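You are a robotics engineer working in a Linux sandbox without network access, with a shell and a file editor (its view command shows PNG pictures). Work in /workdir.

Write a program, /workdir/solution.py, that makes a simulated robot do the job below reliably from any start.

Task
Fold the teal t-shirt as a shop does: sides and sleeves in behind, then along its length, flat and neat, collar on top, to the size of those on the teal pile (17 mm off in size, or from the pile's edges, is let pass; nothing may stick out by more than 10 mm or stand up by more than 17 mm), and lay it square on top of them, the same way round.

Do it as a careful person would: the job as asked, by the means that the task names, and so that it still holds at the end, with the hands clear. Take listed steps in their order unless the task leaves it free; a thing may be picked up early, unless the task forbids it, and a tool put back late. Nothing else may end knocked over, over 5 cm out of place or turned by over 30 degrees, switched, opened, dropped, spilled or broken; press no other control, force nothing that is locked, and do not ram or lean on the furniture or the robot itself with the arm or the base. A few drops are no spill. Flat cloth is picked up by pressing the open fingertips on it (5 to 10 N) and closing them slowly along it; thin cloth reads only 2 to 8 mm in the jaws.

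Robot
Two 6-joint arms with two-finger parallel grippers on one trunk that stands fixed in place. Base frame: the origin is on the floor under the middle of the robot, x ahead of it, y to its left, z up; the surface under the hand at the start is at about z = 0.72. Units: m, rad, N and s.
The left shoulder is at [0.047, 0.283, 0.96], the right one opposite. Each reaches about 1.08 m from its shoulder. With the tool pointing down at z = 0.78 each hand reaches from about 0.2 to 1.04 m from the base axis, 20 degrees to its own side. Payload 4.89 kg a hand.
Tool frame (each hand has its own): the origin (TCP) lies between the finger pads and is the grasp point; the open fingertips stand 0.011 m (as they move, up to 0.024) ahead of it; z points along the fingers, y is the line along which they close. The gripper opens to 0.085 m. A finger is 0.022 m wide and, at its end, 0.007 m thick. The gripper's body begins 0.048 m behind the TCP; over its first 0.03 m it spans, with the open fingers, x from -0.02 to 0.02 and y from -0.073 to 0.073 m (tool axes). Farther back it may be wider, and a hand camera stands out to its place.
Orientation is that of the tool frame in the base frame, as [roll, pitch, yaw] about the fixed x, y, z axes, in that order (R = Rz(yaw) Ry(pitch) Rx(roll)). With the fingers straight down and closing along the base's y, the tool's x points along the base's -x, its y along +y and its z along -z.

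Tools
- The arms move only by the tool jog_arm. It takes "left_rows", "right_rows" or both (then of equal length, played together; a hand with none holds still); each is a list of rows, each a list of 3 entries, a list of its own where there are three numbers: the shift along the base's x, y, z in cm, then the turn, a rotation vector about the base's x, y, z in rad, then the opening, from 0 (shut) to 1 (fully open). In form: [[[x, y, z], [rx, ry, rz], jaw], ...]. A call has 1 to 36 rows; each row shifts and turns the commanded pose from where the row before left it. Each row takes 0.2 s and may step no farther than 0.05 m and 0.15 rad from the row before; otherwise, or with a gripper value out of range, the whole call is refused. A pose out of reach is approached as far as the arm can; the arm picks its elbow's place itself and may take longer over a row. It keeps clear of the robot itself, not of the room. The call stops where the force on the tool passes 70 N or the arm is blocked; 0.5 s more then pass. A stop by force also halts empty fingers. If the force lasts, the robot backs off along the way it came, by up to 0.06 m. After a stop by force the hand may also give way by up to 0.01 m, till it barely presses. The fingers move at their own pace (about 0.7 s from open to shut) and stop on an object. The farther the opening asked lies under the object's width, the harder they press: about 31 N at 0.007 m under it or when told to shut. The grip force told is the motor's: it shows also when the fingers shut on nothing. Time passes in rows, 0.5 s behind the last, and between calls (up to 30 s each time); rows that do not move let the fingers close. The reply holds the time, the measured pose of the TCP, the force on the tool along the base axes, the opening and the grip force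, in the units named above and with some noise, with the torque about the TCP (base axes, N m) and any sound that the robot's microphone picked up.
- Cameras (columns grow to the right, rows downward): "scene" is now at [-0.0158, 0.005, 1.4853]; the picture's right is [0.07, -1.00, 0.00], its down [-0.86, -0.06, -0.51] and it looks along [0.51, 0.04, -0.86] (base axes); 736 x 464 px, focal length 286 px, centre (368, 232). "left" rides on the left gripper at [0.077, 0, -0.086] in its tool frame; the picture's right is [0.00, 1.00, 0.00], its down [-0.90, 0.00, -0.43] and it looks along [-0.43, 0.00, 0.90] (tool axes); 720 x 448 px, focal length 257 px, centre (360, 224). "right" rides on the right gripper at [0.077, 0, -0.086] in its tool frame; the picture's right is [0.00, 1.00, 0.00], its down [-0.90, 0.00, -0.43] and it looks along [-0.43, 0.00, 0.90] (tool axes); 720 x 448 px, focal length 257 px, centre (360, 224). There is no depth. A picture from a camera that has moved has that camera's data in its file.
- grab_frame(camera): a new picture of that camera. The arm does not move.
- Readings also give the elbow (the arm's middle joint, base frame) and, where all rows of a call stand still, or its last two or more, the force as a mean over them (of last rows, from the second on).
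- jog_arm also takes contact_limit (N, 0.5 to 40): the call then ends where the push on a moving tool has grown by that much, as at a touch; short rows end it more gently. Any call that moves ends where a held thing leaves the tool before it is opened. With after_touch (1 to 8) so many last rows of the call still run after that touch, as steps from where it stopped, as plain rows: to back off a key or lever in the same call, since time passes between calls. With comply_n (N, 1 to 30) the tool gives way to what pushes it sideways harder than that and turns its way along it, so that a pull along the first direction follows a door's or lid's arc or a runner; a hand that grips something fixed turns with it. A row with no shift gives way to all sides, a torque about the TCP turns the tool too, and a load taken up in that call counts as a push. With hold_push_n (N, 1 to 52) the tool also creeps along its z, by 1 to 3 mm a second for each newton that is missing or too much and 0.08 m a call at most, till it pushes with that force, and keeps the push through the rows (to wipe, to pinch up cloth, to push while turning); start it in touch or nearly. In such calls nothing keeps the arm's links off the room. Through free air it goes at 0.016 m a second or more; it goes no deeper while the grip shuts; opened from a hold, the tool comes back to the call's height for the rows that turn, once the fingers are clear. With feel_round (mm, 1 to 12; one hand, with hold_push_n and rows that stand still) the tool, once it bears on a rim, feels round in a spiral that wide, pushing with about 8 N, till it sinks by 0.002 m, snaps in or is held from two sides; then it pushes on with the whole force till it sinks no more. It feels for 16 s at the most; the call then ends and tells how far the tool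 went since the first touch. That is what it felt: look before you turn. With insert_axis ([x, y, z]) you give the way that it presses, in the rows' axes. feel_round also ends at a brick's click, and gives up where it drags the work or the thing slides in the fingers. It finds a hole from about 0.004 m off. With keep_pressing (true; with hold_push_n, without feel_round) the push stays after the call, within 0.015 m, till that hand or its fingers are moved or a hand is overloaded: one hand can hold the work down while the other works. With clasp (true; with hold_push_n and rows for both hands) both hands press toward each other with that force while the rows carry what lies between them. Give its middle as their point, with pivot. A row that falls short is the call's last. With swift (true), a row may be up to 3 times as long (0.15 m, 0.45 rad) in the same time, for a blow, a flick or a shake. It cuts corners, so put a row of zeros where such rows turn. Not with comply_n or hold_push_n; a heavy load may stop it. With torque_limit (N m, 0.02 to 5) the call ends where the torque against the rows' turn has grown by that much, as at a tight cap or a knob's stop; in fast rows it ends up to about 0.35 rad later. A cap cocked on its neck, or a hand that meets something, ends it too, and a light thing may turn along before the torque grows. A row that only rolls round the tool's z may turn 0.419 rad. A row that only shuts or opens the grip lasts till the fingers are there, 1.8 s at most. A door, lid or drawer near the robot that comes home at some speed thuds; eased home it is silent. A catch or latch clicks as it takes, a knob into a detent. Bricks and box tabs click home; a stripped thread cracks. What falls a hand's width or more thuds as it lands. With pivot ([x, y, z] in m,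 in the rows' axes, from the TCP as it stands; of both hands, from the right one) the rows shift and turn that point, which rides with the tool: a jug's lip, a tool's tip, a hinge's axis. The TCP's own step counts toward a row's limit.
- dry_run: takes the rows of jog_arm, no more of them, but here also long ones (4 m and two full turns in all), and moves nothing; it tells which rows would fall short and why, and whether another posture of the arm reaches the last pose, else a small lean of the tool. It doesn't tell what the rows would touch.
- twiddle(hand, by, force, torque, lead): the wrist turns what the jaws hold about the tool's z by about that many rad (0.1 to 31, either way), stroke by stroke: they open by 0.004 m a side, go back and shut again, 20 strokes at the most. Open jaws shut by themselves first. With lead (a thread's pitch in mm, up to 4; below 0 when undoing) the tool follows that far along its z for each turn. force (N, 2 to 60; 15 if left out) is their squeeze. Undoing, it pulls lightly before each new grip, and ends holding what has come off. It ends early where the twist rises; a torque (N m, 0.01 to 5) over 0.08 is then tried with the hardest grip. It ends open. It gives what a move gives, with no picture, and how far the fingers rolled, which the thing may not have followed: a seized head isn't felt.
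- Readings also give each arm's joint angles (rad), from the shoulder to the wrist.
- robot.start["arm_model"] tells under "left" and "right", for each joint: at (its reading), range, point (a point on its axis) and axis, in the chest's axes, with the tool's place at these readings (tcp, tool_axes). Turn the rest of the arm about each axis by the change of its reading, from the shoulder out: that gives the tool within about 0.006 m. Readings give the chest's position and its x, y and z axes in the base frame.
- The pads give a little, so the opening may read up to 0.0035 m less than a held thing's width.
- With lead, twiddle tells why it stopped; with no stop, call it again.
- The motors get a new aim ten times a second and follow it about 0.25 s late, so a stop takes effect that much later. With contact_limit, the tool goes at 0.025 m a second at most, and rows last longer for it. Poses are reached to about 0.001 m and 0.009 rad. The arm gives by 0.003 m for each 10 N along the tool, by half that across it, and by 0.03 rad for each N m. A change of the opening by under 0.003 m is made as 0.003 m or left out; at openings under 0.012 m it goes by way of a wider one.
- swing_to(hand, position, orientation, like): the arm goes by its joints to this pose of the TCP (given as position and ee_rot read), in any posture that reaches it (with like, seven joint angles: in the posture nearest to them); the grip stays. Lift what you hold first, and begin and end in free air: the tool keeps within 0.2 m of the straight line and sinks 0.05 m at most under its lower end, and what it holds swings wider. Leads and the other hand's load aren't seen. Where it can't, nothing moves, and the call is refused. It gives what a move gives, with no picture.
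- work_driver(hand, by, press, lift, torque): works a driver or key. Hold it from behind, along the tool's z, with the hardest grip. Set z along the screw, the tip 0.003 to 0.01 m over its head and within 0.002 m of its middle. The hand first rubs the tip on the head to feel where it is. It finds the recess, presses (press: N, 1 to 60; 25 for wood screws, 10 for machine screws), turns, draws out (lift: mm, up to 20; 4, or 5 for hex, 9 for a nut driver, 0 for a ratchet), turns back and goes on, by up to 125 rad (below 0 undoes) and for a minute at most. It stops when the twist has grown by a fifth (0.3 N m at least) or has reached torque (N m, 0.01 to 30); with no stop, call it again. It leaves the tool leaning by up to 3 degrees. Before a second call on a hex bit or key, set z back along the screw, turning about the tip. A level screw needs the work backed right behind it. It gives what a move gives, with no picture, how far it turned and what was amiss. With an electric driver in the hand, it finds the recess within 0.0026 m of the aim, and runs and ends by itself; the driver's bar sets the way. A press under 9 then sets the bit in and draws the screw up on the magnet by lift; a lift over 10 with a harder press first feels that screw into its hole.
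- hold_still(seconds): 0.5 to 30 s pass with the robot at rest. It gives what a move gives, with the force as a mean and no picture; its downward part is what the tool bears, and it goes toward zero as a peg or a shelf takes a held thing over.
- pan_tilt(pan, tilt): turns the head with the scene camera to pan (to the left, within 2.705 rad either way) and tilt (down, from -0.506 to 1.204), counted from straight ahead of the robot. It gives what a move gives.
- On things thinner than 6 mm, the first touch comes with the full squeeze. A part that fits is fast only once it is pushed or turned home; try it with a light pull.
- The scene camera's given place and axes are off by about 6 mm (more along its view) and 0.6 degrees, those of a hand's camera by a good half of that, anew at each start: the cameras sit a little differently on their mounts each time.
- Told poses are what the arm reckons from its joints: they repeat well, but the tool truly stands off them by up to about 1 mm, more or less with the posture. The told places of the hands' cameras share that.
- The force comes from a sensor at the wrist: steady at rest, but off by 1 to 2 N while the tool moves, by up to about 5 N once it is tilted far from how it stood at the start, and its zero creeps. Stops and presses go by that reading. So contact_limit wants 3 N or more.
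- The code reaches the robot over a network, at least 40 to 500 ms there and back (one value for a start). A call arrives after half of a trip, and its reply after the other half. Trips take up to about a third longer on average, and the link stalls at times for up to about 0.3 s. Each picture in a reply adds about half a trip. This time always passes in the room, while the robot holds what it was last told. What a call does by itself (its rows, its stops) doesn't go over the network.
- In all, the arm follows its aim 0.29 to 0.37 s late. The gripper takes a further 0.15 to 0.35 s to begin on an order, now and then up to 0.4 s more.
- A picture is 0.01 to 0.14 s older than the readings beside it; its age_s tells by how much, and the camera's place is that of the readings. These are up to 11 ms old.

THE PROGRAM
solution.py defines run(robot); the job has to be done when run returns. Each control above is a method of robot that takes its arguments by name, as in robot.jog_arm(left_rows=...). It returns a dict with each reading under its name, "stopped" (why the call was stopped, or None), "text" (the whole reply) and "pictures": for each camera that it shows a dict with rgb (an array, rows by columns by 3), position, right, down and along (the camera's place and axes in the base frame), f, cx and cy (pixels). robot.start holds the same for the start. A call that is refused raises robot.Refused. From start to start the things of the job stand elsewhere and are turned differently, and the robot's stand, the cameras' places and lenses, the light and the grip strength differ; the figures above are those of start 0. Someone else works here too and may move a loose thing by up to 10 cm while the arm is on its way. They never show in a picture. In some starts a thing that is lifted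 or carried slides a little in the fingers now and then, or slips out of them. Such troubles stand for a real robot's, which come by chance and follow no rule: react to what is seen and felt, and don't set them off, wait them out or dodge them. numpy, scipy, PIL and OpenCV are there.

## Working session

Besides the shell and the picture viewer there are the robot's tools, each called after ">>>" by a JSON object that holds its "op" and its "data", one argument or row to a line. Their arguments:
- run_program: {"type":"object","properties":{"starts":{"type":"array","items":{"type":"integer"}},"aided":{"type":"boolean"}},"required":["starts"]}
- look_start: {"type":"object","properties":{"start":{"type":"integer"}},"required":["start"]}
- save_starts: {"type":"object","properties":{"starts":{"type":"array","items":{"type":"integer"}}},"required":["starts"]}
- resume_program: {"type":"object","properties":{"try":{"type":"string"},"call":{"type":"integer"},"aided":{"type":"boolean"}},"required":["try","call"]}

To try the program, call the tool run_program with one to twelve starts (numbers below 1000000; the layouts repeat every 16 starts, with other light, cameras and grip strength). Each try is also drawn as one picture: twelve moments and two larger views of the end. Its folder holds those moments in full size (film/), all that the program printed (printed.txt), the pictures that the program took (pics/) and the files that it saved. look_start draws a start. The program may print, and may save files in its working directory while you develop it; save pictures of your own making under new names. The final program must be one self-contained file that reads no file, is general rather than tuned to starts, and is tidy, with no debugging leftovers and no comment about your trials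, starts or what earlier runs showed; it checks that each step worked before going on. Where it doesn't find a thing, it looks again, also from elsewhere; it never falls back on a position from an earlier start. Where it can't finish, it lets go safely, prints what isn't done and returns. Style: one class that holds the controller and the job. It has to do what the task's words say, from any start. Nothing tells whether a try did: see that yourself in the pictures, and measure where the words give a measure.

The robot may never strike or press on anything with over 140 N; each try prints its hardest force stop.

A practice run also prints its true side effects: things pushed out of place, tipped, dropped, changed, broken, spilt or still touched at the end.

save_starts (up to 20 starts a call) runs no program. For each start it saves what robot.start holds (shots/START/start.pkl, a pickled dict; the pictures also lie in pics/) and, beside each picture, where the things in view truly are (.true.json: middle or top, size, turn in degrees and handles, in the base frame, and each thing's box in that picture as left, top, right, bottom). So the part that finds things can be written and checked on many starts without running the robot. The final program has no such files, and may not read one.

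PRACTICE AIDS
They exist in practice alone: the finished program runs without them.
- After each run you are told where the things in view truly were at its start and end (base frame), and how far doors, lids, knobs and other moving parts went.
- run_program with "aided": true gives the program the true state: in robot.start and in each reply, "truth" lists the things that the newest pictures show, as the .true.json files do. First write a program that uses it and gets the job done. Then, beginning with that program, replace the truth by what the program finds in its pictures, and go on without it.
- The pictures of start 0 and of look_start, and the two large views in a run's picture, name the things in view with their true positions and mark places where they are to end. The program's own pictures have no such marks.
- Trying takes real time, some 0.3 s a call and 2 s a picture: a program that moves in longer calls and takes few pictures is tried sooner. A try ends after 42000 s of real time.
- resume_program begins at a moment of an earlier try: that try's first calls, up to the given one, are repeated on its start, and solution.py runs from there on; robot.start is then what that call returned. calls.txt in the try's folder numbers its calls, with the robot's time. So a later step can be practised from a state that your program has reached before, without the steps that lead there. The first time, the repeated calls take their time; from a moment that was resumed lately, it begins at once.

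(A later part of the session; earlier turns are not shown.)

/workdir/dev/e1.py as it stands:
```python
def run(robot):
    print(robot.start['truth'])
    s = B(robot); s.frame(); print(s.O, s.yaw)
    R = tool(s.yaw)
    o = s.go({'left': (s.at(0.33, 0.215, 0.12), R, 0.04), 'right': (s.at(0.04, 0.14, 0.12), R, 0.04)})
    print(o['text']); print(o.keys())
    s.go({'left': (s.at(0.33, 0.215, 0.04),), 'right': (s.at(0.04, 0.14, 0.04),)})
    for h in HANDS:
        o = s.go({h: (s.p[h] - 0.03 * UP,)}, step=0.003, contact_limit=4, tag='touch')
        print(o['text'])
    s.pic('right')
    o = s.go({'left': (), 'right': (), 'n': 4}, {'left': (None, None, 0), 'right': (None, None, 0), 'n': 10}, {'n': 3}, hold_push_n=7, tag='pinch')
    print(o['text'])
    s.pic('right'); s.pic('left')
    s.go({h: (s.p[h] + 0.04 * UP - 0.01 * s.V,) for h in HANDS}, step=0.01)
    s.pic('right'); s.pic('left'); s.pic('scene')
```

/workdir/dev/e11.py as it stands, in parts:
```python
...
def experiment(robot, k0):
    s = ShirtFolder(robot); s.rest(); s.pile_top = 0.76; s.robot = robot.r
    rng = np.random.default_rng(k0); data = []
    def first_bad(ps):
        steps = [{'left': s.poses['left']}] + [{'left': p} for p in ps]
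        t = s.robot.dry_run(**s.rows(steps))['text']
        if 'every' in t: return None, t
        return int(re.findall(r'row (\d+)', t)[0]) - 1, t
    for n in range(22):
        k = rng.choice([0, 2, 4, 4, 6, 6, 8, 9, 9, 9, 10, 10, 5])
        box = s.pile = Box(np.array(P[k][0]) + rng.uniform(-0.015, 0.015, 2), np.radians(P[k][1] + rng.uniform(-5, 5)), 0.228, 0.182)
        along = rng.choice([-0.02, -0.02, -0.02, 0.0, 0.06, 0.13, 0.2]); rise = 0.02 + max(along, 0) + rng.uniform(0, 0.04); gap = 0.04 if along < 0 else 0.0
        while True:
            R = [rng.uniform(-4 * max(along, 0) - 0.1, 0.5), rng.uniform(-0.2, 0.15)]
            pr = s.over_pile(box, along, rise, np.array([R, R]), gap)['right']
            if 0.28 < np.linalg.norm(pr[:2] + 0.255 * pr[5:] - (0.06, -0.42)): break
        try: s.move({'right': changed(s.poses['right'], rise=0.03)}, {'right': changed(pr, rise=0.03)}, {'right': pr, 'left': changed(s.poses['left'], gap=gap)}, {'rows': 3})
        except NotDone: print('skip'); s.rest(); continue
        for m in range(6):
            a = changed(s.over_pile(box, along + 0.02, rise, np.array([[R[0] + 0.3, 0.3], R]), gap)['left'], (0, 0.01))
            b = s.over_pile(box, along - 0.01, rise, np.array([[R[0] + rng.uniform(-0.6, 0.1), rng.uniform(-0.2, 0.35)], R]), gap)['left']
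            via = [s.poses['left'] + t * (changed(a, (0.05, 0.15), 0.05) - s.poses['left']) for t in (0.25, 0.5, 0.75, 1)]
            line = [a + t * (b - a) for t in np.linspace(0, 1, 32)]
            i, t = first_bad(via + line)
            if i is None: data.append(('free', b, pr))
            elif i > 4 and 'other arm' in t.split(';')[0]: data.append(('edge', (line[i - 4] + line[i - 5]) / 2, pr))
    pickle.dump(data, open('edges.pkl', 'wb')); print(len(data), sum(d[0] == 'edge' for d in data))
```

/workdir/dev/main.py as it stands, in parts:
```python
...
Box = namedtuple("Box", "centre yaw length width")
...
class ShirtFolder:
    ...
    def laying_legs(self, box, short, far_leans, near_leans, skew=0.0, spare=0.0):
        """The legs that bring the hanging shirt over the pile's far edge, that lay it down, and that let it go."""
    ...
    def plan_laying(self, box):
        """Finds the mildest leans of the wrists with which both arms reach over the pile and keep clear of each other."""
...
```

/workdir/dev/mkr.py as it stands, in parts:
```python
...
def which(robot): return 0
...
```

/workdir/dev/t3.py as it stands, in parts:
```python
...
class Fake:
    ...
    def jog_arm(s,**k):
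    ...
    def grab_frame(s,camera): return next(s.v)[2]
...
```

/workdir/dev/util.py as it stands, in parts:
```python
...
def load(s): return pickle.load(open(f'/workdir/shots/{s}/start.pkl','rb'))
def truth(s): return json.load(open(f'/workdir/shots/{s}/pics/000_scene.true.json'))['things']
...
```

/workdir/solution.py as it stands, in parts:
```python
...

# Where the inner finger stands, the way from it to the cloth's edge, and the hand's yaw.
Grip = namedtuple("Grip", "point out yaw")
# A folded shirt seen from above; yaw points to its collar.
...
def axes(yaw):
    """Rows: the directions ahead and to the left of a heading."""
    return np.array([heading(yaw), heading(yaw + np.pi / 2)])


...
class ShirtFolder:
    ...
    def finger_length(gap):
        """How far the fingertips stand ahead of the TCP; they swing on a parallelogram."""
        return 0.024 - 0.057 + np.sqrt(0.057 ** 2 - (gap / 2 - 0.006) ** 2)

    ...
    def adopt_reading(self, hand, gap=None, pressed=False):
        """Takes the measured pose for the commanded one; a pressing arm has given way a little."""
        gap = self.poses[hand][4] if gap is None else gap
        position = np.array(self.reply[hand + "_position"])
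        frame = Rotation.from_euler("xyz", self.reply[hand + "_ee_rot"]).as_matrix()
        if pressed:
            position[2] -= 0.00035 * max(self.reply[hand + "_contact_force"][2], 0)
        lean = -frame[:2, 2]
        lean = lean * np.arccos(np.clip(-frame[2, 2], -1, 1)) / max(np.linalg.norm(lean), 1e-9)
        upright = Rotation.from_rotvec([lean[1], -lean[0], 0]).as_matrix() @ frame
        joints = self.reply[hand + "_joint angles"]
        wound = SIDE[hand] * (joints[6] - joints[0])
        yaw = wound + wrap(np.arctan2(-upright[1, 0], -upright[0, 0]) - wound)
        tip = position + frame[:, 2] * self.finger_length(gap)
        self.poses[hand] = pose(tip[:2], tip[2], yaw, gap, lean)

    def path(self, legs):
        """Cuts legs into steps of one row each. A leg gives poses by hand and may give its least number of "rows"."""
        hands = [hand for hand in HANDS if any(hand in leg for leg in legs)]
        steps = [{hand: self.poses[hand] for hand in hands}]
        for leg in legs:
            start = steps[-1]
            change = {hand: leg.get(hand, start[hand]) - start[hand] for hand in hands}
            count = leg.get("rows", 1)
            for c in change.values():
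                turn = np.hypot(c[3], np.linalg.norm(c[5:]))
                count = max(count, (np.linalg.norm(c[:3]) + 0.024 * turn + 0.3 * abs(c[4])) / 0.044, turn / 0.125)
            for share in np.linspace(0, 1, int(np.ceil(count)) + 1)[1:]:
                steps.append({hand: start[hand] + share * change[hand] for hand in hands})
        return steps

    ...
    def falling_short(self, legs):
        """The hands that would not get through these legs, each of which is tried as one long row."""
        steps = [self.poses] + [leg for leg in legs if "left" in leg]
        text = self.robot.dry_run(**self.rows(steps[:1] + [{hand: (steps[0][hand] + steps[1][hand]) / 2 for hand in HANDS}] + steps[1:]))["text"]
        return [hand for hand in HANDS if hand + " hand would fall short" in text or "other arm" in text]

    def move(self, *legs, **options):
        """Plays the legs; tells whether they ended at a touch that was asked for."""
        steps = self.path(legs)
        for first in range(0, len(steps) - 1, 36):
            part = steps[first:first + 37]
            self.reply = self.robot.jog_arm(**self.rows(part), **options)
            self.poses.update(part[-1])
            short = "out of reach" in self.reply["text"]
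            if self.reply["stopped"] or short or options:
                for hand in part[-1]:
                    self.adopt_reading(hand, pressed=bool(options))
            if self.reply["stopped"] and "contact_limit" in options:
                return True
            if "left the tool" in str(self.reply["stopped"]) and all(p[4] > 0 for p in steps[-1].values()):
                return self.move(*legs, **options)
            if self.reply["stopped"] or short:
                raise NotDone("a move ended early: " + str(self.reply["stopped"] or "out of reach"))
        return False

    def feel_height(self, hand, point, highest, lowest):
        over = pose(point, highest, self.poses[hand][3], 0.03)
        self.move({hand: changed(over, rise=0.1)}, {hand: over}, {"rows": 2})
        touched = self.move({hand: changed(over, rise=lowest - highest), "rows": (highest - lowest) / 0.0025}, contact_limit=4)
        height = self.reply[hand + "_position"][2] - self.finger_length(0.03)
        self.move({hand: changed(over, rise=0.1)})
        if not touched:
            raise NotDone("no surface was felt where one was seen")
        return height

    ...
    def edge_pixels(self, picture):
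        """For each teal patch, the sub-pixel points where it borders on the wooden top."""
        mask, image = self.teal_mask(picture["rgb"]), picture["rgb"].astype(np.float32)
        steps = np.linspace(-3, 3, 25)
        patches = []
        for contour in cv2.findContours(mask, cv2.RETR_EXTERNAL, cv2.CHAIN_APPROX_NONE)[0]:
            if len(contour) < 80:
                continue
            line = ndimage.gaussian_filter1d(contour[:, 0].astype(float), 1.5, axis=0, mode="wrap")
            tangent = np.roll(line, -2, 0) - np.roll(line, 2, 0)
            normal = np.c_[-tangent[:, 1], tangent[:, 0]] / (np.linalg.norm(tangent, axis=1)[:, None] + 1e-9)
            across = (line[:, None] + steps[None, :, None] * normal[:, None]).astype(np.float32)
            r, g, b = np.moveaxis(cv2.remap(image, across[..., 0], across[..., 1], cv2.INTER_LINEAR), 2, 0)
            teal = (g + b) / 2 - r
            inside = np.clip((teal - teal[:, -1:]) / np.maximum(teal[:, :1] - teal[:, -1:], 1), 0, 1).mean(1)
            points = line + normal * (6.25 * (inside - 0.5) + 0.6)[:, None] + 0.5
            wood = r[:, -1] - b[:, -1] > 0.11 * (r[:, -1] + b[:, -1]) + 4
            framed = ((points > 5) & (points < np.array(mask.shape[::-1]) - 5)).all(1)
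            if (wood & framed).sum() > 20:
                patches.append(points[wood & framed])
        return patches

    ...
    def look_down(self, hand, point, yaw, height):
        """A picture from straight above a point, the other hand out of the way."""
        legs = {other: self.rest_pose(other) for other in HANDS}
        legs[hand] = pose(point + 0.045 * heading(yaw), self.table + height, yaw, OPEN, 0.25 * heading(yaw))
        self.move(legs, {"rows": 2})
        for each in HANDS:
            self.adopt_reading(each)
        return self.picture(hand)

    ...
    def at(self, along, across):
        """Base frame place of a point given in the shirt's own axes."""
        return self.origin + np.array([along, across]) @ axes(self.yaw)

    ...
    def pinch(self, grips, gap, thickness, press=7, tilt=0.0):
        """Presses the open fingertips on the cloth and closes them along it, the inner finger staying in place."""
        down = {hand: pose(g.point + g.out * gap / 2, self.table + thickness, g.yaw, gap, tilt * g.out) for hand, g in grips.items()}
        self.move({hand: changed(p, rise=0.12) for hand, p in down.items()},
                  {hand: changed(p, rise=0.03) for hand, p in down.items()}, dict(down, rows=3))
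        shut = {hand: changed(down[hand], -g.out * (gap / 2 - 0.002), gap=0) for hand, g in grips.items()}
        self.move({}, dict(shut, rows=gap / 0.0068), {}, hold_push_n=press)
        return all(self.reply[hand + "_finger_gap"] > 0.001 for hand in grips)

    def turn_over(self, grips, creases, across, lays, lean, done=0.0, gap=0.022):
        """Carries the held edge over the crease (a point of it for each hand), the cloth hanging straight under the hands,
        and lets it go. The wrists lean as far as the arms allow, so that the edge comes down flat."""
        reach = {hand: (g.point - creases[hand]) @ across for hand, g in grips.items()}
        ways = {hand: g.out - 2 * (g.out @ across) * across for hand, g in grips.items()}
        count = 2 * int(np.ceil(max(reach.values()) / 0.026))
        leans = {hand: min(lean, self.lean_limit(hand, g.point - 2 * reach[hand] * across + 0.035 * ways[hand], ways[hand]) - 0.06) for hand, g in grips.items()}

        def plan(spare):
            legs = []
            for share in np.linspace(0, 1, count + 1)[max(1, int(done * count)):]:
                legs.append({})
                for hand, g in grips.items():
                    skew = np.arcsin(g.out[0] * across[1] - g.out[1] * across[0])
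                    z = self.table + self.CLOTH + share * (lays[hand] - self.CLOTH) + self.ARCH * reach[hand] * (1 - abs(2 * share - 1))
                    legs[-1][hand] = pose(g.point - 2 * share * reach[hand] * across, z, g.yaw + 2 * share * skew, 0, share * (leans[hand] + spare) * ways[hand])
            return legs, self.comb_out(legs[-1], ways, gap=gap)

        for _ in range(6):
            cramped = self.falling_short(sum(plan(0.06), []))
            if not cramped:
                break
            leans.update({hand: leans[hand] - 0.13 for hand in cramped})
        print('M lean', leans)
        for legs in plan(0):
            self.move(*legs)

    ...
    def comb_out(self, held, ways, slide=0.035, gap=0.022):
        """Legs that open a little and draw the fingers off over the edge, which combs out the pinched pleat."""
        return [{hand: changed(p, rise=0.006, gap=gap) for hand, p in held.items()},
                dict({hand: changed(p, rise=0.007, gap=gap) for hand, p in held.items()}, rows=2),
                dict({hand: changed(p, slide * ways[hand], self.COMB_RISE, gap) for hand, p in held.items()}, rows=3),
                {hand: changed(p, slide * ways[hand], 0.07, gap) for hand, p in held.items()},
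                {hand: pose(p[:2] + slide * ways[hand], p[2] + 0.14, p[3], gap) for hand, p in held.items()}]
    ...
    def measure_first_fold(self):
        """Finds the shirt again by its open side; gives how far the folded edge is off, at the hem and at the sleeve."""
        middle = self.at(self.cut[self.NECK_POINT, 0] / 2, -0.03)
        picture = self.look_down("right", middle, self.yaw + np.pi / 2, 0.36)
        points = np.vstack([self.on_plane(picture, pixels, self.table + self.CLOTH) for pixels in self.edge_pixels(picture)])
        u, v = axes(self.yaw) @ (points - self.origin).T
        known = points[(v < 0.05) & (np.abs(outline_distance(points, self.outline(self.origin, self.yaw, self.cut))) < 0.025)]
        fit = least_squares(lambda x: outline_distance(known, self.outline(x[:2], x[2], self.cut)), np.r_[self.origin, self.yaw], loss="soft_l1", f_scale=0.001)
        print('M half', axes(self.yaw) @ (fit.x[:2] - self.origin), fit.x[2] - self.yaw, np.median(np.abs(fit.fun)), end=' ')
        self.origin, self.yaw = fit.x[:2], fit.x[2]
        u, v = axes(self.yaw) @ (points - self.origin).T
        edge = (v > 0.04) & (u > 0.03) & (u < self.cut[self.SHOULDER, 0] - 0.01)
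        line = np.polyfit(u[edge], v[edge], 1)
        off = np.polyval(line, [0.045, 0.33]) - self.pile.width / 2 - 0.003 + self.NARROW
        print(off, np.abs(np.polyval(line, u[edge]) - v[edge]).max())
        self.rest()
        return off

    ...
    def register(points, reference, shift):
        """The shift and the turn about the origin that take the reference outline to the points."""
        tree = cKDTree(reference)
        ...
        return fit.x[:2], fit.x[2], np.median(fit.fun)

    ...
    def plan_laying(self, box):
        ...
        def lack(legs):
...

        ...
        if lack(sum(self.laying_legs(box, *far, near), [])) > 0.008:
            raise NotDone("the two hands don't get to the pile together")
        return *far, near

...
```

View /workdir/pics/m.png

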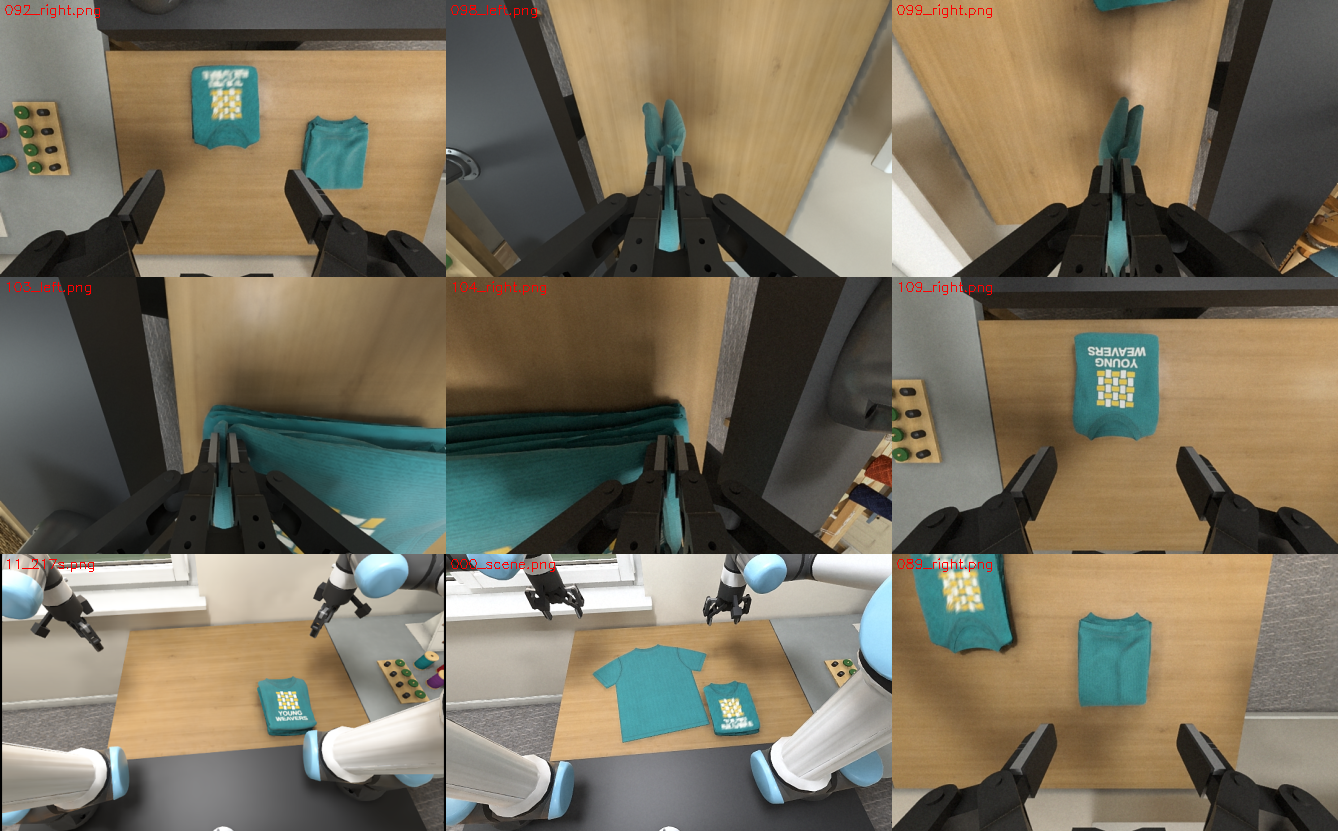

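```bash
cd /workdir/dev; cp main.py main_v3.py; python3 - <<'E'
from util import *
for s in (0,5,9,55):
    d=load(s); m=d['arm_model']
    print(d['chest position'],d['chest axes'],{h:(m[h]['point'][0],m[h]['point'][1]) for h in m if h in('left','right')},d['head pan, tilt'])
print(d.keys()); print(m['right'])
import main
for k in range(16):
    class R: start=load(k)
    s=main.ShirtFolder(R); t=truth(k)[1]; s.pile=main.Box(np.array(t['centre'][:2]),np.radians(t['yaw']+90),0.225,0.182); s.pile_top=0.761
    b=main.Box(np.zeros(2),0,0.23,0.18)
    legs=s.laying_legs(b,*s.plan_laying(b))[2]
    print(k,t['centre'],t['yaw']+90,[(round(min(l[h][0]-l[h][4]/2-0.007 for h in main.HANDS),3),round(l['left'][2],3)) for l in legs if 'left' in l][:3])
E
```

```text
[-0.0001, -0.0001, 0.9601] [[1.0, 0.0, 0.0], [0.0, 1.0, 0.0], [0.0, 0.0, 1.0]] {'left': ([0.06, 0.42, 0.0], [0.0472, 0.2826, 0.0]), 'right': ([0.06, -0.42, 0.0], [0.0885, -0.285, 0.0])} [0.072, 1.035]
[0.0, -0.0002, 0.9601] [[1.0, -0.0002, 0.0], [0.0002, 1.0, 0.0], [0.0, 0.0, 1.0]] {'left': ([0.06, 0.42, 0.0], [0.0422, 0.2831, 0.0]), 'right': ([0.06, -0.42, 0.0], [0.0677, -0.2822, 0.0])} [-0.136, 1.103]
[-0.0, 0.0, 0.96] [[1.0, 0.0, 0.0], [0.0, 1.0, 0.0], [0.0, 0.0, 1.0]] {'left': ([0.06, 0.42, 0.0], [0.0099, 0.2914, 0.0]), 'right': ([0.06, -0.42, 0.0], [0.0948, -0.2865, 0.0])} [-0.288, 1.089]
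[0.0, 0.0, 0.9601] [[1.0, -0.0002, 0.0], [0.0002, 1.0, 0.0], [0.0, 0.0, 1.0]] {'left': ([0.06, 0.42, 0.0], [0.0302, 0.2852, 0.0]), 'right': ([0.06, -0.42, 0.0], [0.062, -0.282, 0.0])} [-0.176, 1.066]
dict_keys(['stopped', 'text', 't', 'left_position', 'left_ee_rot', 'left_contact_force', 'left_moment', 'left_finger_gap', 'left_grip_force', 'left_joint angles', 'left_elbow', 'right_position', 'right_ee_rot', 'right_contact_force', 'right_moment', 'right_finger_gap', 'right_grip_force', 'right_joint angles', 'right_elbow', 'chest position', 'chest axes', 'head pan, tilt', 'pictures', 'arm_model'])
{'at': [-0.01466, 0.29147, 0.0, 1.62892, 1.92073, 1.57097, -0.01484], 'range': [[-2.96706, 2.96706], [-1.65806, 1.95477], [0.0, 0.0], [0.03491, 2.86234], [-1.15192, 4.76475], [-2.96706, 2.96706], [-3.05433, 3.05433]], 'point': [[0.06, -0.42, 0.0], [0.062, -0.282, 0.0], [0.062, -0.282, 0.0], [0.1823, -0.4148, 0.4071], [0.5505, -0.4202, 0.2728], [0.5524, -0.2932, 0.2728], [0.6524, -0.2947, 0.1728]], 'axis': [[0.0, 0.0, 1.0], [0.0147, 0.9999, 0.0], [0.0, 0.0, 0.0], [0.0147, 0.9999, 0.0], [-0.0147, -0.9999, 0.0], [-0.9999, 0.0147, -0.0003], [0.0003, -0.0001, -1.0]], 'slides': [False, False, False, False, False, False, False], 'tcp': [0.6524, -0.2947, 0.0308], 'tool_axes': [[-1.0, -0.0002, -0.0003], [-0.0002, 1.0, -0.0001], [0.0003, -0.0001, -1.0]]}
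M plan 0.0 [-0.6  0.  -0.6  0. ] [0.24 0.   0.4  0.  ] 0
0 [0.375, -0.444, 0.751] -28.0 [(np.float64(0.228), np.float64(0.78)), (np.float64(0.22), np.float64(0.791)), (np.float64(0.224), np.float64(0.807))]
M plan 0.0 [-0.6  0.  -0.6  0. ] [0.08 0.   0.24 0.  ] 0
1 [0.43, -0.378, 0.751] -28.0 [(np.float64(0.28), np.float64(0.777)), (np.float64(0.272), np.float64(0.788)), (np.float64(0.276), np.float64(0.804))]
M plan 0.0 [-0.3  0.  -0.3  0. ] [0.24 0.   0.4  0.  ] 0
2 [0.337, -0.272, 0.751] 2.0 [(np.float64(0.206), np.float64(0.78)), (np.float64(0.196), np.float64(0.791)), (np.float64(0.201), np.float64(0.807))]
M plan 0.0 [-1.15  0.   -0.9   0.  ] [0. 0. 0. 0.] 0
3 [0.527, -0.438, 0.751] -24.0 [(np.float64(0.374), np.float64(0.775)), (np.float64(0.366), np.float64(0.787)), (np.float64(0.37), np.float64(0.803))]
M plan 0.0 [-0.6  0.  -0.6  0. ] [0.32 0.   0.4  0.  ] 0
4 [0.375, -0.397, 0.751] 3.0 [(np.float64(0.244), np.float64(0.782)), (np.float64(0.234), np.float64(0.793)), (np.float64(0.239), np.float64(0.809))]
M plan 0.0 [-0.9  0.  -0.9  0. ] [0. 0. 0. 0.] 0
5 [0.5, -0.449, 0.751] 5.0 [(np.float64(0.361), np.float64(0.775)), (np.float64(0.351), np.float64(0.787)), (np.float64(0.356), np.float64(0.803))]
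M plan 0.0 [-0.6  0.  -0.6  0. ] [0.32 0.   0.16 0.  ] 0
6 [0.394, -0.455, 0.751] 4.0 [(np.float64(0.262), np.float64(0.782)), (np.float64(0.252), np.float64(0.793)), (np.float64(0.257), np.float64(0.809))]
M plan 0.0 [-0.9  0.  -0.9  0. ] [0. 0. 0. 0.] 0
7 [0.462, -0.446, 0.751] -7.0 [(np.float64(0.321), np.float64(0.775)), (np.float64(0.311), np.float64(0.787)), (np.float64(0.316), np.float64(0.803))]
M plan 0.0 [-0.6  0.  -0.6  0. ] [0.08 0.   0.16 0.  ] 8.974362697006244e-05
8 [0.419, -0.368, 0.751] -5.0 [(np.float64(0.283), np.float64(0.777)), (np.float64(0.273), np.float64(0.788)), (np.float64(0.278), np.float64(0.804))]
M plan 0.0 [0.   0.18 0.   0.  ] [0.72 0.   0.4  0.  ] 0
9 [0.36, -0.528, 0.751] 28.0 [(np.float64(0.221), np.float64(0.79)), (np.float64(0.211), np.float64(0.799)), (np.float64(0.216), np.float64(0.815))]
M plan 0.0 [-0.9   0.09 -0.9   0.  ] [0.08 0.1  0.16 0.  ] 0
10 [0.427, -0.501, 0.751] -7.0 [(np.float64(0.289), np.float64(0.777)), (np.float64(0.279), np.float64(0.788)), (np.float64(0.284), np.float64(0.804))]
M plan 0.0 [-0.6  0.  -0.6  0. ] [0. 0. 0. 0.] 0
11 [0.469, -0.328, 0.751] -2.0 [(np.float64(0.334), np.float64(0.775)), (np.float64(0.324), np.float64(0.787)), (np.float64(0.329), np.float64(0.803))]
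M plan 0.0 [-0.9  0.  -0.9  0. ] [0.   0.   0.08 0.  ] 0
12 [0.459, -0.457, 0.751] -29.0 [(np.float64(0.306), np.float64(0.775)), (np.float64(0.298), np.float64(0.787)), (np.float64(0.302), np.float64(0.803))]
M plan 0.0 [-0.6  0.  -0.6  0. ] [0.16 0.   0.32 0.  ] 0
13 [0.404, -0.307, 0.751] -21.0 [(np.float64(0.258), np.float64(0.779)), (np.float64(0.249), np.float64(0.79)), (np.float64(0.254), np.float64(0.806))]
M plan 0.0 [-0.6  0.  -0.6  0. ] [0. 0. 0. 0.] 0
14 [0.502, -0.411, 0.751] 4.0 [(np.float64(0.364), np.float64(0.775)), (np.float64(0.354), np.float64(0.787)), (np.float64(0.359), np.float64(0.803))]
M plan 0.03 [-1.15  0.36 -0.9   0.  ] [0.  0.2 0.  0. ] 0.0018441071426008593
15 [0.466, -0.547, 0.751] -23.0 [(np.float64(0.314), np.float64(0.775)), (np.float64(0.305), np.float64(0.787)), (np.float64(0.31), np.float64(0.803))]
```

```bash
cd /workdir/dev; cat > main.py <<'E'
"""Folds a t-shirt that lies back up, as a shop does, and lays it collar up on the pile beside it.

Both hands fold each side in, and then the hem up to the collar. The packet, still face down, is spun half round on the
table, lifted by its fold and laid over onto the pile, where it is nudged square and patted flat.
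Lengths are in metres and angles in radians; places are in the base frame unless the shirt's own axes are named.
"""
from collections import namedtuple
from itertools import chain, product

import cv2
import numpy as np
from scipy import ndimage
from scipy.optimize import least_squares
from scipy.spatial import cKDTree
from scipy.spatial.distance import cdist
from scipy.spatial.transform import Rotation

HANDS = ("left", "right")
SIDE = {"left": 1, "right": -1}
UP = np.array([0.0, 0.0, 1.0])
FINGERS_DOWN = np.diag([-1.0, 1.0, -1.0])
OPEN = 0.085

# Where the inner finger stands, the way from it to the cloth's edge, and the hand's yaw.
Grip = namedtuple("Grip", "point out yaw")
# Folded cloth seen from above: its rectangle, whose yaw points to the collar, and the points seen along its edge.
Box = namedtuple("Box", "centre yaw length width edge")


def heading(yaw):
    return np.array([np.cos(yaw), np.sin(yaw)])


def axes(yaw):
    """Rows: the directions ahead and to the left of a heading."""
    return np.array([heading(yaw), heading(yaw + np.pi / 2)])


def wrap(angle):
    return (angle + np.pi) % (2 * np.pi) - np.pi


def pose(point, z, yaw, gap, lean=(0.0, 0.0)):
    """A hand's pose: place of the fingertips, yaw, opening, and the angles by which the wrist leans along x and y."""
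    return np.r_[point, z, yaw, gap, lean]


def shifted(poses, shift=(0.0, 0.0), rise=0.0, gap=None, rows=1):
    """The leg that ends at these poses, shifted (for each hand its own way, if given by hand), raised or opened."""
    shifts = shift if isinstance(shift, dict) else dict.fromkeys(HANDS, shift)
    leg = {hand: pose(p[:2] + shifts[hand], p[2] + rise, p[3], p[4] if gap is None else gap, p[5:])
           for hand, p in poses.items() if hand in HANDS}
    return dict(leg, rows=rows)


def outline_distance(points, corners):
    """Distance of each point from a clockwise polygon, negative inside it."""
    sides = np.roll(corners, -1, 0) - corners
    offset = points[:, None] - corners
    along = np.clip((offset * sides).sum(2) / (sides * sides).sum(1), 0, 1)
    distance = np.linalg.norm(offset - along[..., None] * sides, axis=2)
    i, k = np.arange(len(points)), distance.argmin(1)
    return distance[i, k] * np.sign(offset[i, k, 1] * sides[k, 0] - offset[i, k, 0] * sides[k, 1])


class ShirtFolder:
    # Rough cut of half a t-shirt (along it from the hem, across from its middle); it is fitted to the pictures.
    CUT = np.array([[0.0, 0.165], [0.265, 0.165], [0.25, 0.205], [0.34, 0.26],
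                    [0.40, 0.16], [0.438, 0.067], [0.45, 0.054], [0.435, 0.023]])
    HEM, ARMPIT, CUFF_LOW, CUFF_HIGH, SHOULDER, NECK_SIDE, NECK_POINT, NAPE = range(8)

    # The robot
    MOUNT_EDGE = 0.17                  # its mounting plate reaches this far ahead
    UPPER_ARM, FOREARM = 0.425, 0.392
    ARM_OFFSET = 0.134                 # of the wrist, sideways from the shoulder's upright axis
    HAND = 0.266                       # from the wrist to the fingertips
    NEAREST, FARTHEST = 0.28, 0.808    # of the wrist from the shoulder
    APART = 0.02                       # room kept between the arms

    # The cloth
    CLOTH = 0.003                      # thickness of the open shirt
    BITE = 0.032                       # how far inside an edge the inner finger stands
    DRAWN = 0.005                      # how far a pinch draws the open shirt toward the hands
    TUCK = np.array([0.006, 0.002])    # side folds lie this far inside the pile's width, at the hem and at the sleeve
    BULGE = np.array([0.006, -0.002])  # and this far outside the line over which the hands carry them
    HEM_SPAN, FOLD_SPAN = 0.065, 0.07  # of each hand from the shirt's middle line, on the hem and on the fold
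    FOLD_BITE = 0.035

    GRID = 0.004                       # cell of the top view
    TRIES = 6                          # for each step of the job
    LET_PASS, STICK_OUT = 0.017, 0.010

    def __init__(self, robot):
        self.robot = robot
        self.reply = robot.start
        chest, chest_axes = np.array(self.reply["chest position"]), np.array(self.reply["chest axes"])
        self.shoulder = {hand: chest + self.reply["arm_model"][hand]["point"][0] @ chest_axes for hand in HANDS}
        self.mount_error = {camera: np.zeros(6) for camera in ("scene",) + HANDS}
        self.table = 0.72
        self.far_limit = None                                     # the table is known to be free this far ahead
        self.origin, self.yaw, self.cut = None, None, self.CUT    # middle of the hem, way to the collar, shape
        self.packet = None
        self.pile, self.pile_top = None, None
        self.poses = {}
        for hand in HANDS:
            self.adopt_reading(hand, OPEN)

    # ---- moving ----

    @staticmethod
    def finger_length(gap):
        """How far the fingertips stand ahead of the TCP; they swing on a parallelogram."""
        return 0.024 - 0.057 + np.sqrt(0.057 ** 2 - (gap / 2 - 0.006) ** 2)

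    def tcp(self, p):
        turn = Rotation.from_rotvec([-p[6], p[5], 0]) * Rotation.from_rotvec(p[3] * UP)
        frame = turn.as_matrix() @ FINGERS_DOWN
        return p[:3] - frame[:, 2] * self.finger_length(p[4]), frame

    def adopt_reading(self, hand, gap, pressed=False):
        """Takes the measured pose for the commanded one; a pressing arm has given way a little."""
        position = np.array(self.reply[hand + "_position"])
        frame = Rotation.from_euler("xyz", self.reply[hand + "_ee_rot"]).as_matrix()
        if pressed:
            position[2] -= 0.00035 * max(self.reply[hand + "_contact_force"][2], 0)
        lean = -frame[:2, 2]
        lean = lean * np.arccos(np.clip(-frame[2, 2], -1, 1)) / max(np.linalg.norm(lean), 1e-9)
        upright = Rotation.from_rotvec([lean[1], -lean[0], 0]).as_matrix() @ frame
        joints = self.reply[hand + "_joint angles"]
        wound = SIDE[hand] * (joints[6] - joints[0])
        yaw = wound + wrap(np.arctan2(-upright[1, 0], -upright[0, 0]) - wound)
        tip = position + frame[:, 2] * self.finger_length(gap)
        self.poses[hand] = pose(tip[:2], tip[2], yaw, gap, lean)

    def path(self, legs):
        """Cuts legs into steps of one row each. A leg gives poses by hand and may give its least number of "rows"."""
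        hands = [hand for hand in HANDS if any(hand in leg for leg in legs)]
        steps = [{hand: self.poses[hand] for hand in hands}]
        for leg in legs:
            start = steps[-1]
            change = {hand: leg.get(hand, start[hand]) - start[hand] for hand in hands}
            count = leg.get("rows", 1)
            for c in change.values():
                turn = np.hypot(c[3], np.linalg.norm(c[5:]))
                count = max(count, (np.linalg.norm(c[:3]) + 0.024 * turn + 0.3 * abs(c[4])) / 0.044, turn / 0.125)
            for share in np.linspace(0, 1, int(np.ceil(count)) + 1)[1:]:
                steps.append({hand: start[hand] + share * change[hand] for hand in hands})
        return steps

    def rows(self, steps):
        rows = {}
        for hand in steps[0]:
            places = [self.tcp(step[hand]) for step in steps]
            rows[hand + "_rows"] = [
                [(100 * (new[0] - old[0])).tolist(), Rotation.from_matrix(new[1] @ old[1].T).as_rotvec().tolist(),
                 float(np.clip(step[hand][4] / OPEN, 0, 1))] for old, new, step in zip(places, places[1:], steps[1:])]
        return rows

    def move(self, *legs, until_lost=False, **options):
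        """Plays the legs; tells whether they ended early at a touch, or at a loss of the cloth, as was asked for."""
        steps = self.path(legs)
        while len(steps) > 1:
            part = steps[:37]
            self.reply = self.robot.jog_arm(**self.rows(part), **options)
            stopped = self.reply["stopped"] or ("out of reach" if "out of reach" in self.reply["text"] else "")
            reached = len(part) - 1
            if stopped:
                reached = min(range(1, len(part)), key=lambda i: sum(
                    np.linalg.norm(self.tcp(p)[0] - self.reply[hand + "_position"]) for hand, p in part[i].items()))
            self.poses.update(part[reached])
            if stopped or options:
                for hand, p in part[reached].items():
                    self.adopt_reading(hand, p[4], pressed=bool(options))
            lost = "left the tool" in stopped
            if (stopped and "contact_limit" in options) or (lost and until_lost):
                return True
            if stopped and not lost:
                raise RuntimeError("a move ended early: " + stopped)
            steps = self.path(steps[reached:]) if lost else steps[reached:]
        return False

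    def rest_poses(self):
        return {hand: pose((0.48, 0.36 * side), self.table + 0.28, -side * np.pi / 4, OPEN) for hand, side in SIDE.items()}

    def rest(self):
        """Takes the hands out of the way, each to its own side first, so that the arms don't meet."""
        goal = self.rest_poses()
        self.move({hand: np.r_[p[0], (p[1:] + goal[hand][1:]) / 2] for hand, p in self.poses.items()}, goal)

    def feel_height(self, hand, point, highest, lowest):
        over = {hand: pose(point, highest, self.poses[hand][3], 0.03)}
        self.move(shifted(over, rise=0.1), over, {"rows": 2})
        touched = self.move(shifted(over, rise=lowest - highest, rows=(highest - lowest) / 0.0025), contact_limit=4)
        height = self.reply[hand + "_position"][2] - self.finger_length(0.03)
        self.move(shifted(over, rise=0.1))
        if not touched:
            raise RuntimeError("no surface was felt where one was seen")
        return height

    # ---- what the arms can reach ----

    def falling_short(self, legs):
        """The hands that would not get through these legs, each of which is tried as one long row."""
        halfway = {hand: (self.poses[hand] + legs[0][hand]) / 2 for hand in HANDS}
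        text = self.robot.dry_run(**self.rows([self.poses, halfway] + legs))["text"]
        return [hand for hand in HANDS if hand + " hand would fall short" in text or "other arm" in text]

    def lean_limit(self, hand, point, way):
        """How far the wrist may lean along a way before it comes too near its shoulder; below 0 it has to lean back."""
        leans = np.arange(-0.6, 1.0, 0.01)
        wrists = point + self.HAND * np.sin(leans)[:, None] * way
        near = np.linalg.norm(wrists - self.shoulder[hand][:2], axis=1) < self.NEAREST + 0.025 * np.maximum(leans, 0)
        entering = near[1:] & ~near[:-1]
        return leans[entering.argmax()] if entering.any() else leans[-1]

    def upright(self, hand, point, z, yaw, gap):
        """The pose at a point whose wrist leans ahead no more than the shoulder asks for."""
        lean = 0.05 - self.lean_limit(hand, point, heading(np.pi))
        return {hand: pose(point, z, yaw, gap, (max(lean, 0), 0))}

    def arm_shape(self, hand, p):
        """Spheres (middles, radii) round an arm's shoulder, wrist and hand, and how far the pose is inside its reach."""
        tool_x, tool_y, down = self.tcp(p)[1].T
        shoulder, wrist = self.shoulder[hand], p[:3] - self.HAND * down
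        x, y, _ = wrist - shoulder
        turn = np.arctan2(y, x) + SIDE[hand] * np.arcsin(min(self.ARM_OFFSET / np.hypot(x, y), 1))
        inward = np.r_[heading(turn - SIDE[hand] * np.pi / 2), 0]
        link = SIDE[hand] * np.cross(inward, down)
        link /= np.linalg.norm(link)
        joint = wrist - 0.1 * link
        span = np.linalg.norm(joint - shoulder - self.ARM_OFFSET * inward)
        bend = (span ** 2 + self.UPPER_ARM ** 2 - self.FOREARM ** 2) / (2 * self.UPPER_ARM * span)
        slope = np.arcsin((joint[2] - shoulder[2]) / span) + np.arccos(min(bend, 1))
        housing = shoulder + 0.038 * np.r_[np.cos(slope) * heading(turn), np.sin(slope)]
        knuckles, camera = wrist + 0.162 * down, wrist + 0.144 * down + 0.079 * tool_x
        starts, ends, radii = zip((housing + 0.05 * inward, housing + 0.127 * inward, 0.09),
                                  (joint - 0.12 * inward, joint - 0.026 * inward, 0.064),
                                  (joint - 0.042 * link, joint + 0.06 * link, 0.034),
                                  (wrist - 0.03 * down, wrist + 0.145 * down, 0.033),
                                  (knuckles - 0.026 * tool_y, knuckles + 0.026 * tool_y, 0.058),
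                                  (camera - 0.013 * tool_y, camera + 0.013 * tool_y, 0.042))
        inside = min(self.FARTHEST - span, np.hypot(x, y) - self.NEAREST, p[0] - p[4] / 2 - self.MOUNT_EDGE - 0.02)
        return np.linspace(starts, ends, 7).reshape(-1, 3), np.tile(radii, 7), inside

    def lack_of_room(self, legs):
        """By how much the arms overstep their reach, or come too near each other, at the worst of these legs."""
        lack = 0.0
        for leg in legs:
            middles, radii, inside = zip(*(self.arm_shape(hand, leg[hand]) for hand in HANDS))
            apart = (cdist(*middles) - np.add.outer(*radii)).min()
            lack = max(lack, -min(inside), self.APART - apart)
        return lack

    # ---- seeing ----

    def picture(self, camera):
        return dict(self.robot.grab_frame(camera=camera)["pictures"][camera], camera=camera)

    def look_down(self, point, yaw, height, hand="right"):
        """A picture from straight above a point, the other hand out of the way."""
        above = pose(point + 0.045 * heading(yaw), self.table + height, yaw, OPEN, 0.25 * heading(yaw))
        self.move({**self.rest_poses(), hand: above}, {"rows": 2})
        for each in HANDS:
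            self.adopt_reading(each, OPEN)
        return self.picture(hand)

    def looks_about(self):
        """Pictures of the table, taken as they are asked for: from the head, turned this way and that, then from the hands."""
        self.rest()
        yield self.picture("scene")
        for pan in (0.5, -0.5, 0.0):
            self.robot.pan_tilt(pan=pan, tilt=1.0)
            yield self.picture("scene")
        for hand in HANDS:
            yield self.look_down(np.array([0.45, 0.2 * SIDE[hand]]), -SIDE[hand] * np.pi / 2, 0.42, hand)

    def camera(self, picture, error=None):
        """Place and axes of the camera that took a picture, corrected for how it sits on its mount."""
        error = self.mount_error[picture["camera"]] if error is None else error
        frame = np.array([picture["right"], picture["down"], picture["along"]]).T
        return picture["position"] + frame @ error[:3], frame @ Rotation.from_rotvec(error[3:]).as_matrix()

    def on_plane(self, picture, pixels, z, error=None):
        place, frame = self.camera(picture, error)
        rays = np.c_[(pixels - (picture["cx"], picture["cy"])) / picture["f"], np.ones(len(pixels))] @ frame.T
        return (place + rays * (z - place[2]) / np.minimum(rays[:, 2:], -1e-3))[:, :2]

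    def project(self, picture, points, z):
        place, frame = self.camera(picture)
        seen = (np.insert(points, 2, z, axis=-1) - place) @ frame
        return picture["f"] * seen[..., :2] / np.maximum(seen[..., 2:], 1e-3) + (picture["cx"] - 0.5, picture["cy"] - 0.5)

    @staticmethod
    def teal_mask(rgb):
        r, g, b = np.moveaxis(cv2.GaussianBlur(rgb.astype(np.float32), (0, 0), 0.8), 2, 0)
        mask = (g - r > 0.12 * (g + r) + 3) & (np.abs(b - g) < 0.6 * (g - r) + 2)
        mask = cv2.morphologyEx(mask.astype(np.uint8), cv2.MORPH_OPEN, np.ones((3, 3), np.uint8))
        return ndimage.binary_fill_holes(mask).astype(np.uint8)

    def top_view(self, picture):
        """A grid of places on the table, and which of them the picture shows teal."""
        cells = np.moveaxis(np.mgrid[-0.1:1.1:self.GRID, -0.9:0.9:self.GRID], 0, -1)
        pixels = self.project(picture, cells, self.table).astype(np.float32)
        teal = cv2.remap(self.teal_mask(picture["rgb"]), pixels, None, cv2.INTER_NEAREST)
        return cells, teal * (cells[..., 0] > self.MOUNT_EDGE)

    def edge_pixels(self, picture):
        """For each teal patch, the sub-pixel points where it borders on the wooden top."""
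        mask, image = self.teal_mask(picture["rgb"]), picture["rgb"].astype(np.float32)
        steps = np.linspace(-3, 3, 25)
        patches = []
        for contour in cv2.findContours(mask, cv2.RETR_EXTERNAL, cv2.CHAIN_APPROX_NONE)[0]:
            if len(contour) < 80:
                continue
            line = ndimage.gaussian_filter1d(contour[:, 0].astype(float), 1.5, axis=0, mode="wrap")
            tangent = np.roll(line, -2, 0) - np.roll(line, 2, 0)
            normal = np.c_[-tangent[:, 1], tangent[:, 0]] / (np.linalg.norm(tangent, axis=1)[:, None] + 1e-9)
            across = (line[:, None] + steps[None, :, None] * normal[:, None]).astype(np.float32)
            r, g, b = np.moveaxis(cv2.remap(image, across[..., 0], across[..., 1], cv2.INTER_LINEAR), 2, 0)
            teal = (g + b) / 2 - r
            inside = np.clip((teal - teal[:, -1:]) / np.maximum(teal[:, :1] - teal[:, -1:], 1), 0, 1).mean(1)
            points = line + normal * (6.25 * (inside - 0.5) + 0.6)[:, None] + 0.5
            wood = r[:, -1] - b[:, -1] > 0.11 * (r[:, -1] + b[:, -1]) + 4
            framed = ((points > 5) & (points < np.array(mask.shape[::-1]) - 5)).all(1)
            if (wood & framed).sum() > 20:
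                patches.append(points[wood & framed])
        return patches

    def edges(self, pictures, z):
        """All edges of cloth in these pictures, taken to lie at one height."""
        patches = [self.on_plane(picture, pixels, z) for picture in pictures for pixels in self.edge_pixels(picture)]
        return np.vstack(patches + [np.zeros((0, 2))])

    def has_moved(self, outline, z, cameras):
        """Whether the hands' cameras now show a stretch of edge well inside the outline that a thing had."""
        cells = np.unique(np.round(self.edges([self.picture(camera) for camera in cameras], z) / self.GRID), axis=0)
        depths = [cv2.pointPolygonTest(outline.astype(np.float32), tuple(cell * self.GRID), True) for cell in cells]
        return sum(depth > 0.012 for depth in depths) * self.GRID > 0.1

    @staticmethod
    def register(points, reference, shift):
        """The shift and the turn about the origin that take the reference outline to the points."""
        tree = cKDTree(reference)
        fit = least_squares(lambda x: tree.query((points - x[:2]) @ axes(x[2]).T)[0], np.r_[shift, 0],
                            loss="soft_l1", f_scale=0.002, x_scale=(1, 1, 5))
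        return fit.x[:2], fit.x[2]

    # ---- measuring the open shirt ----

    def at(self, along, across):
        """Base frame place of a point given in the shirt's own axes."""
        return self.origin + np.array([along, across]) @ axes(self.yaw)

    def on_shirt(self, points):
        """Base frame points in the shirt's own axes."""
        return (points - self.origin) @ axes(self.yaw).T

    @staticmethod
    def outline(origin, yaw, cut, left_edge=np.inf):
        """The corners of a shirt; with left_edge, of one whose left side is folded in along that line."""
        return np.minimum(np.vstack([cut, cut[::-1] * (1, -1)]), (np.inf, left_edge)) @ axes(yaw) + origin

    def shirt_outline(self, left_edge=np.inf):
        return self.outline(self.origin, self.yaw, self.cut, left_edge)

    def spot_shirt(self, cuts, left_edge=np.inf):
        """Finds the shirt roughly, as the cut, place and turn that best match a top view."""
        half = round(0.36 / self.GRID)
        for picture in self.looks_about():
            cells, teal = self.top_view(picture)
            matches = []
            for cut, yaw in product(cuts, np.radians(np.arange(-60, 61, 3))):
                hem = -cut[self.NECK_POINT, 0] / 2 * heading(yaw)
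                corners = np.rint(self.outline(hem, yaw, cut, left_edge)[:, ::-1] / self.GRID + half).astype(np.int32)
                shape = cv2.fillPoly(np.zeros((2 * half + 1,) * 2, np.float32), [corners], 1)
                pattern = (2 * shape - cv2.dilate(shape, np.ones((13, 13), np.uint8))) / shape.sum()
                _, score, _, (j, i) = cv2.minMaxLoc(cv2.matchTemplate(teal.astype(np.float32), pattern, cv2.TM_CCORR))
                matches.append((score, cells[i + half, j + half] + hem, yaw, cut))
            score, *found = max(matches, key=lambda match: match[0])
            if score > 0.7:
                self.origin, self.yaw, self.cut = found
                return picture
        raise RuntimeError("no teal shirt that lies flat is to be seen")

    def measure_shirt(self):
        """Fits the shirt's outline, and with it the mounting errors of the hands' cameras, to views from all round.
        Gives the views, or None if the outline doesn't fit them."""
        middle = self.at(self.cut[self.NECK_POINT, 0] / 2, 0)
        views = []
        for ahead, aside, height, yaw in ((-0.03, 0.16, 0.35, 0.3), (0.04, 0.15, 0.31, 2.7), (0.0, 0.14, 0.19, 1.57)):
            self.move({hand: pose(middle + (ahead, aside * side), self.table + height, -yaw * side, OPEN)
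                       for hand, side in SIDE.items()}, {"rows": 3})
            views += [self.picture(hand) for hand in HANDS]
        z = self.table + self.CLOTH
        edges = [np.vstack(self.edge_pixels(view) + [np.zeros((0, 2))]) for view in views]
        edges = [edge[np.abs(outline_distance(self.on_plane(view, edge, z), self.shirt_outline())) < 0.04][::4]
                 for view, edge in zip(views, edges)]
        spreads = np.r_[np.full(15, 0.005), np.tile(np.repeat([0.003, 0.006], 3), 2)]

        def unpack(x):
            return x[:2], x[2], self.cut + np.r_[0, x[3:18]].reshape(-1, 2), dict(zip(HANDS, x[18:].reshape(2, 6)))

        def misfit(x):
            origin, yaw, cut, errors = unpack(x)
            points = np.vstack([self.on_plane(view, edge, z, errors[view["camera"]]) for view, edge in zip(views, edges)])
            return np.r_[outline_distance(points, self.outline(origin, yaw, cut)) / 0.001, x[3:] / spreads]

        fit = least_squares(lambda x: misfit(np.r_[x, 0 * spreads]), np.r_[self.origin, self.yaw],
                            loss="soft_l1", f_scale=3, max_nfev=15)
        fit = least_squares(misfit, np.r_[fit.x, 0 * spreads], loss="soft_l1", f_scale=2, x_scale=0.01, max_nfev=12)
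        fit = least_squares(misfit, fit.x, loss="cauchy", f_scale=2, x_scale=0.01, max_nfev=30)
        if sum(map(len, edges)) < 300 or np.median(np.abs(fit.fun)) > 1.2:
            return None
        self.origin, self.yaw, self.cut, errors = unpack(fit.x)
        self.mount_error.update(errors)
        return views

    def measure_first_fold(self):
        """Finds the shirt again by its open side; gives how far the folded edge is off, at the hem and at the sleeve."""
        self.spot_shirt([self.cut], self.pile.width / 2)
        picture = self.look_down(self.at(self.cut[self.NECK_POINT, 0] / 2, -0.03), self.yaw + np.pi / 2, 0.36)
        self.rest()
        points = self.edges([picture], self.table + self.CLOTH)
        near_outline = np.abs(outline_distance(points, self.shirt_outline(self.pile.width / 2))) < 0.04
        open_side = points[near_outline & (self.on_shirt(points)[:, 1] < 0.04)]
        if len(open_side) < 100:
            return None
        fit = least_squares(lambda x: outline_distance(open_side, self.outline(x[:2], x[2], self.cut)),
                            np.r_[self.origin, self.yaw], loss="soft_l1", f_scale=0.001)
        self.origin, self.yaw = fit.x[:2], fit.x[2]
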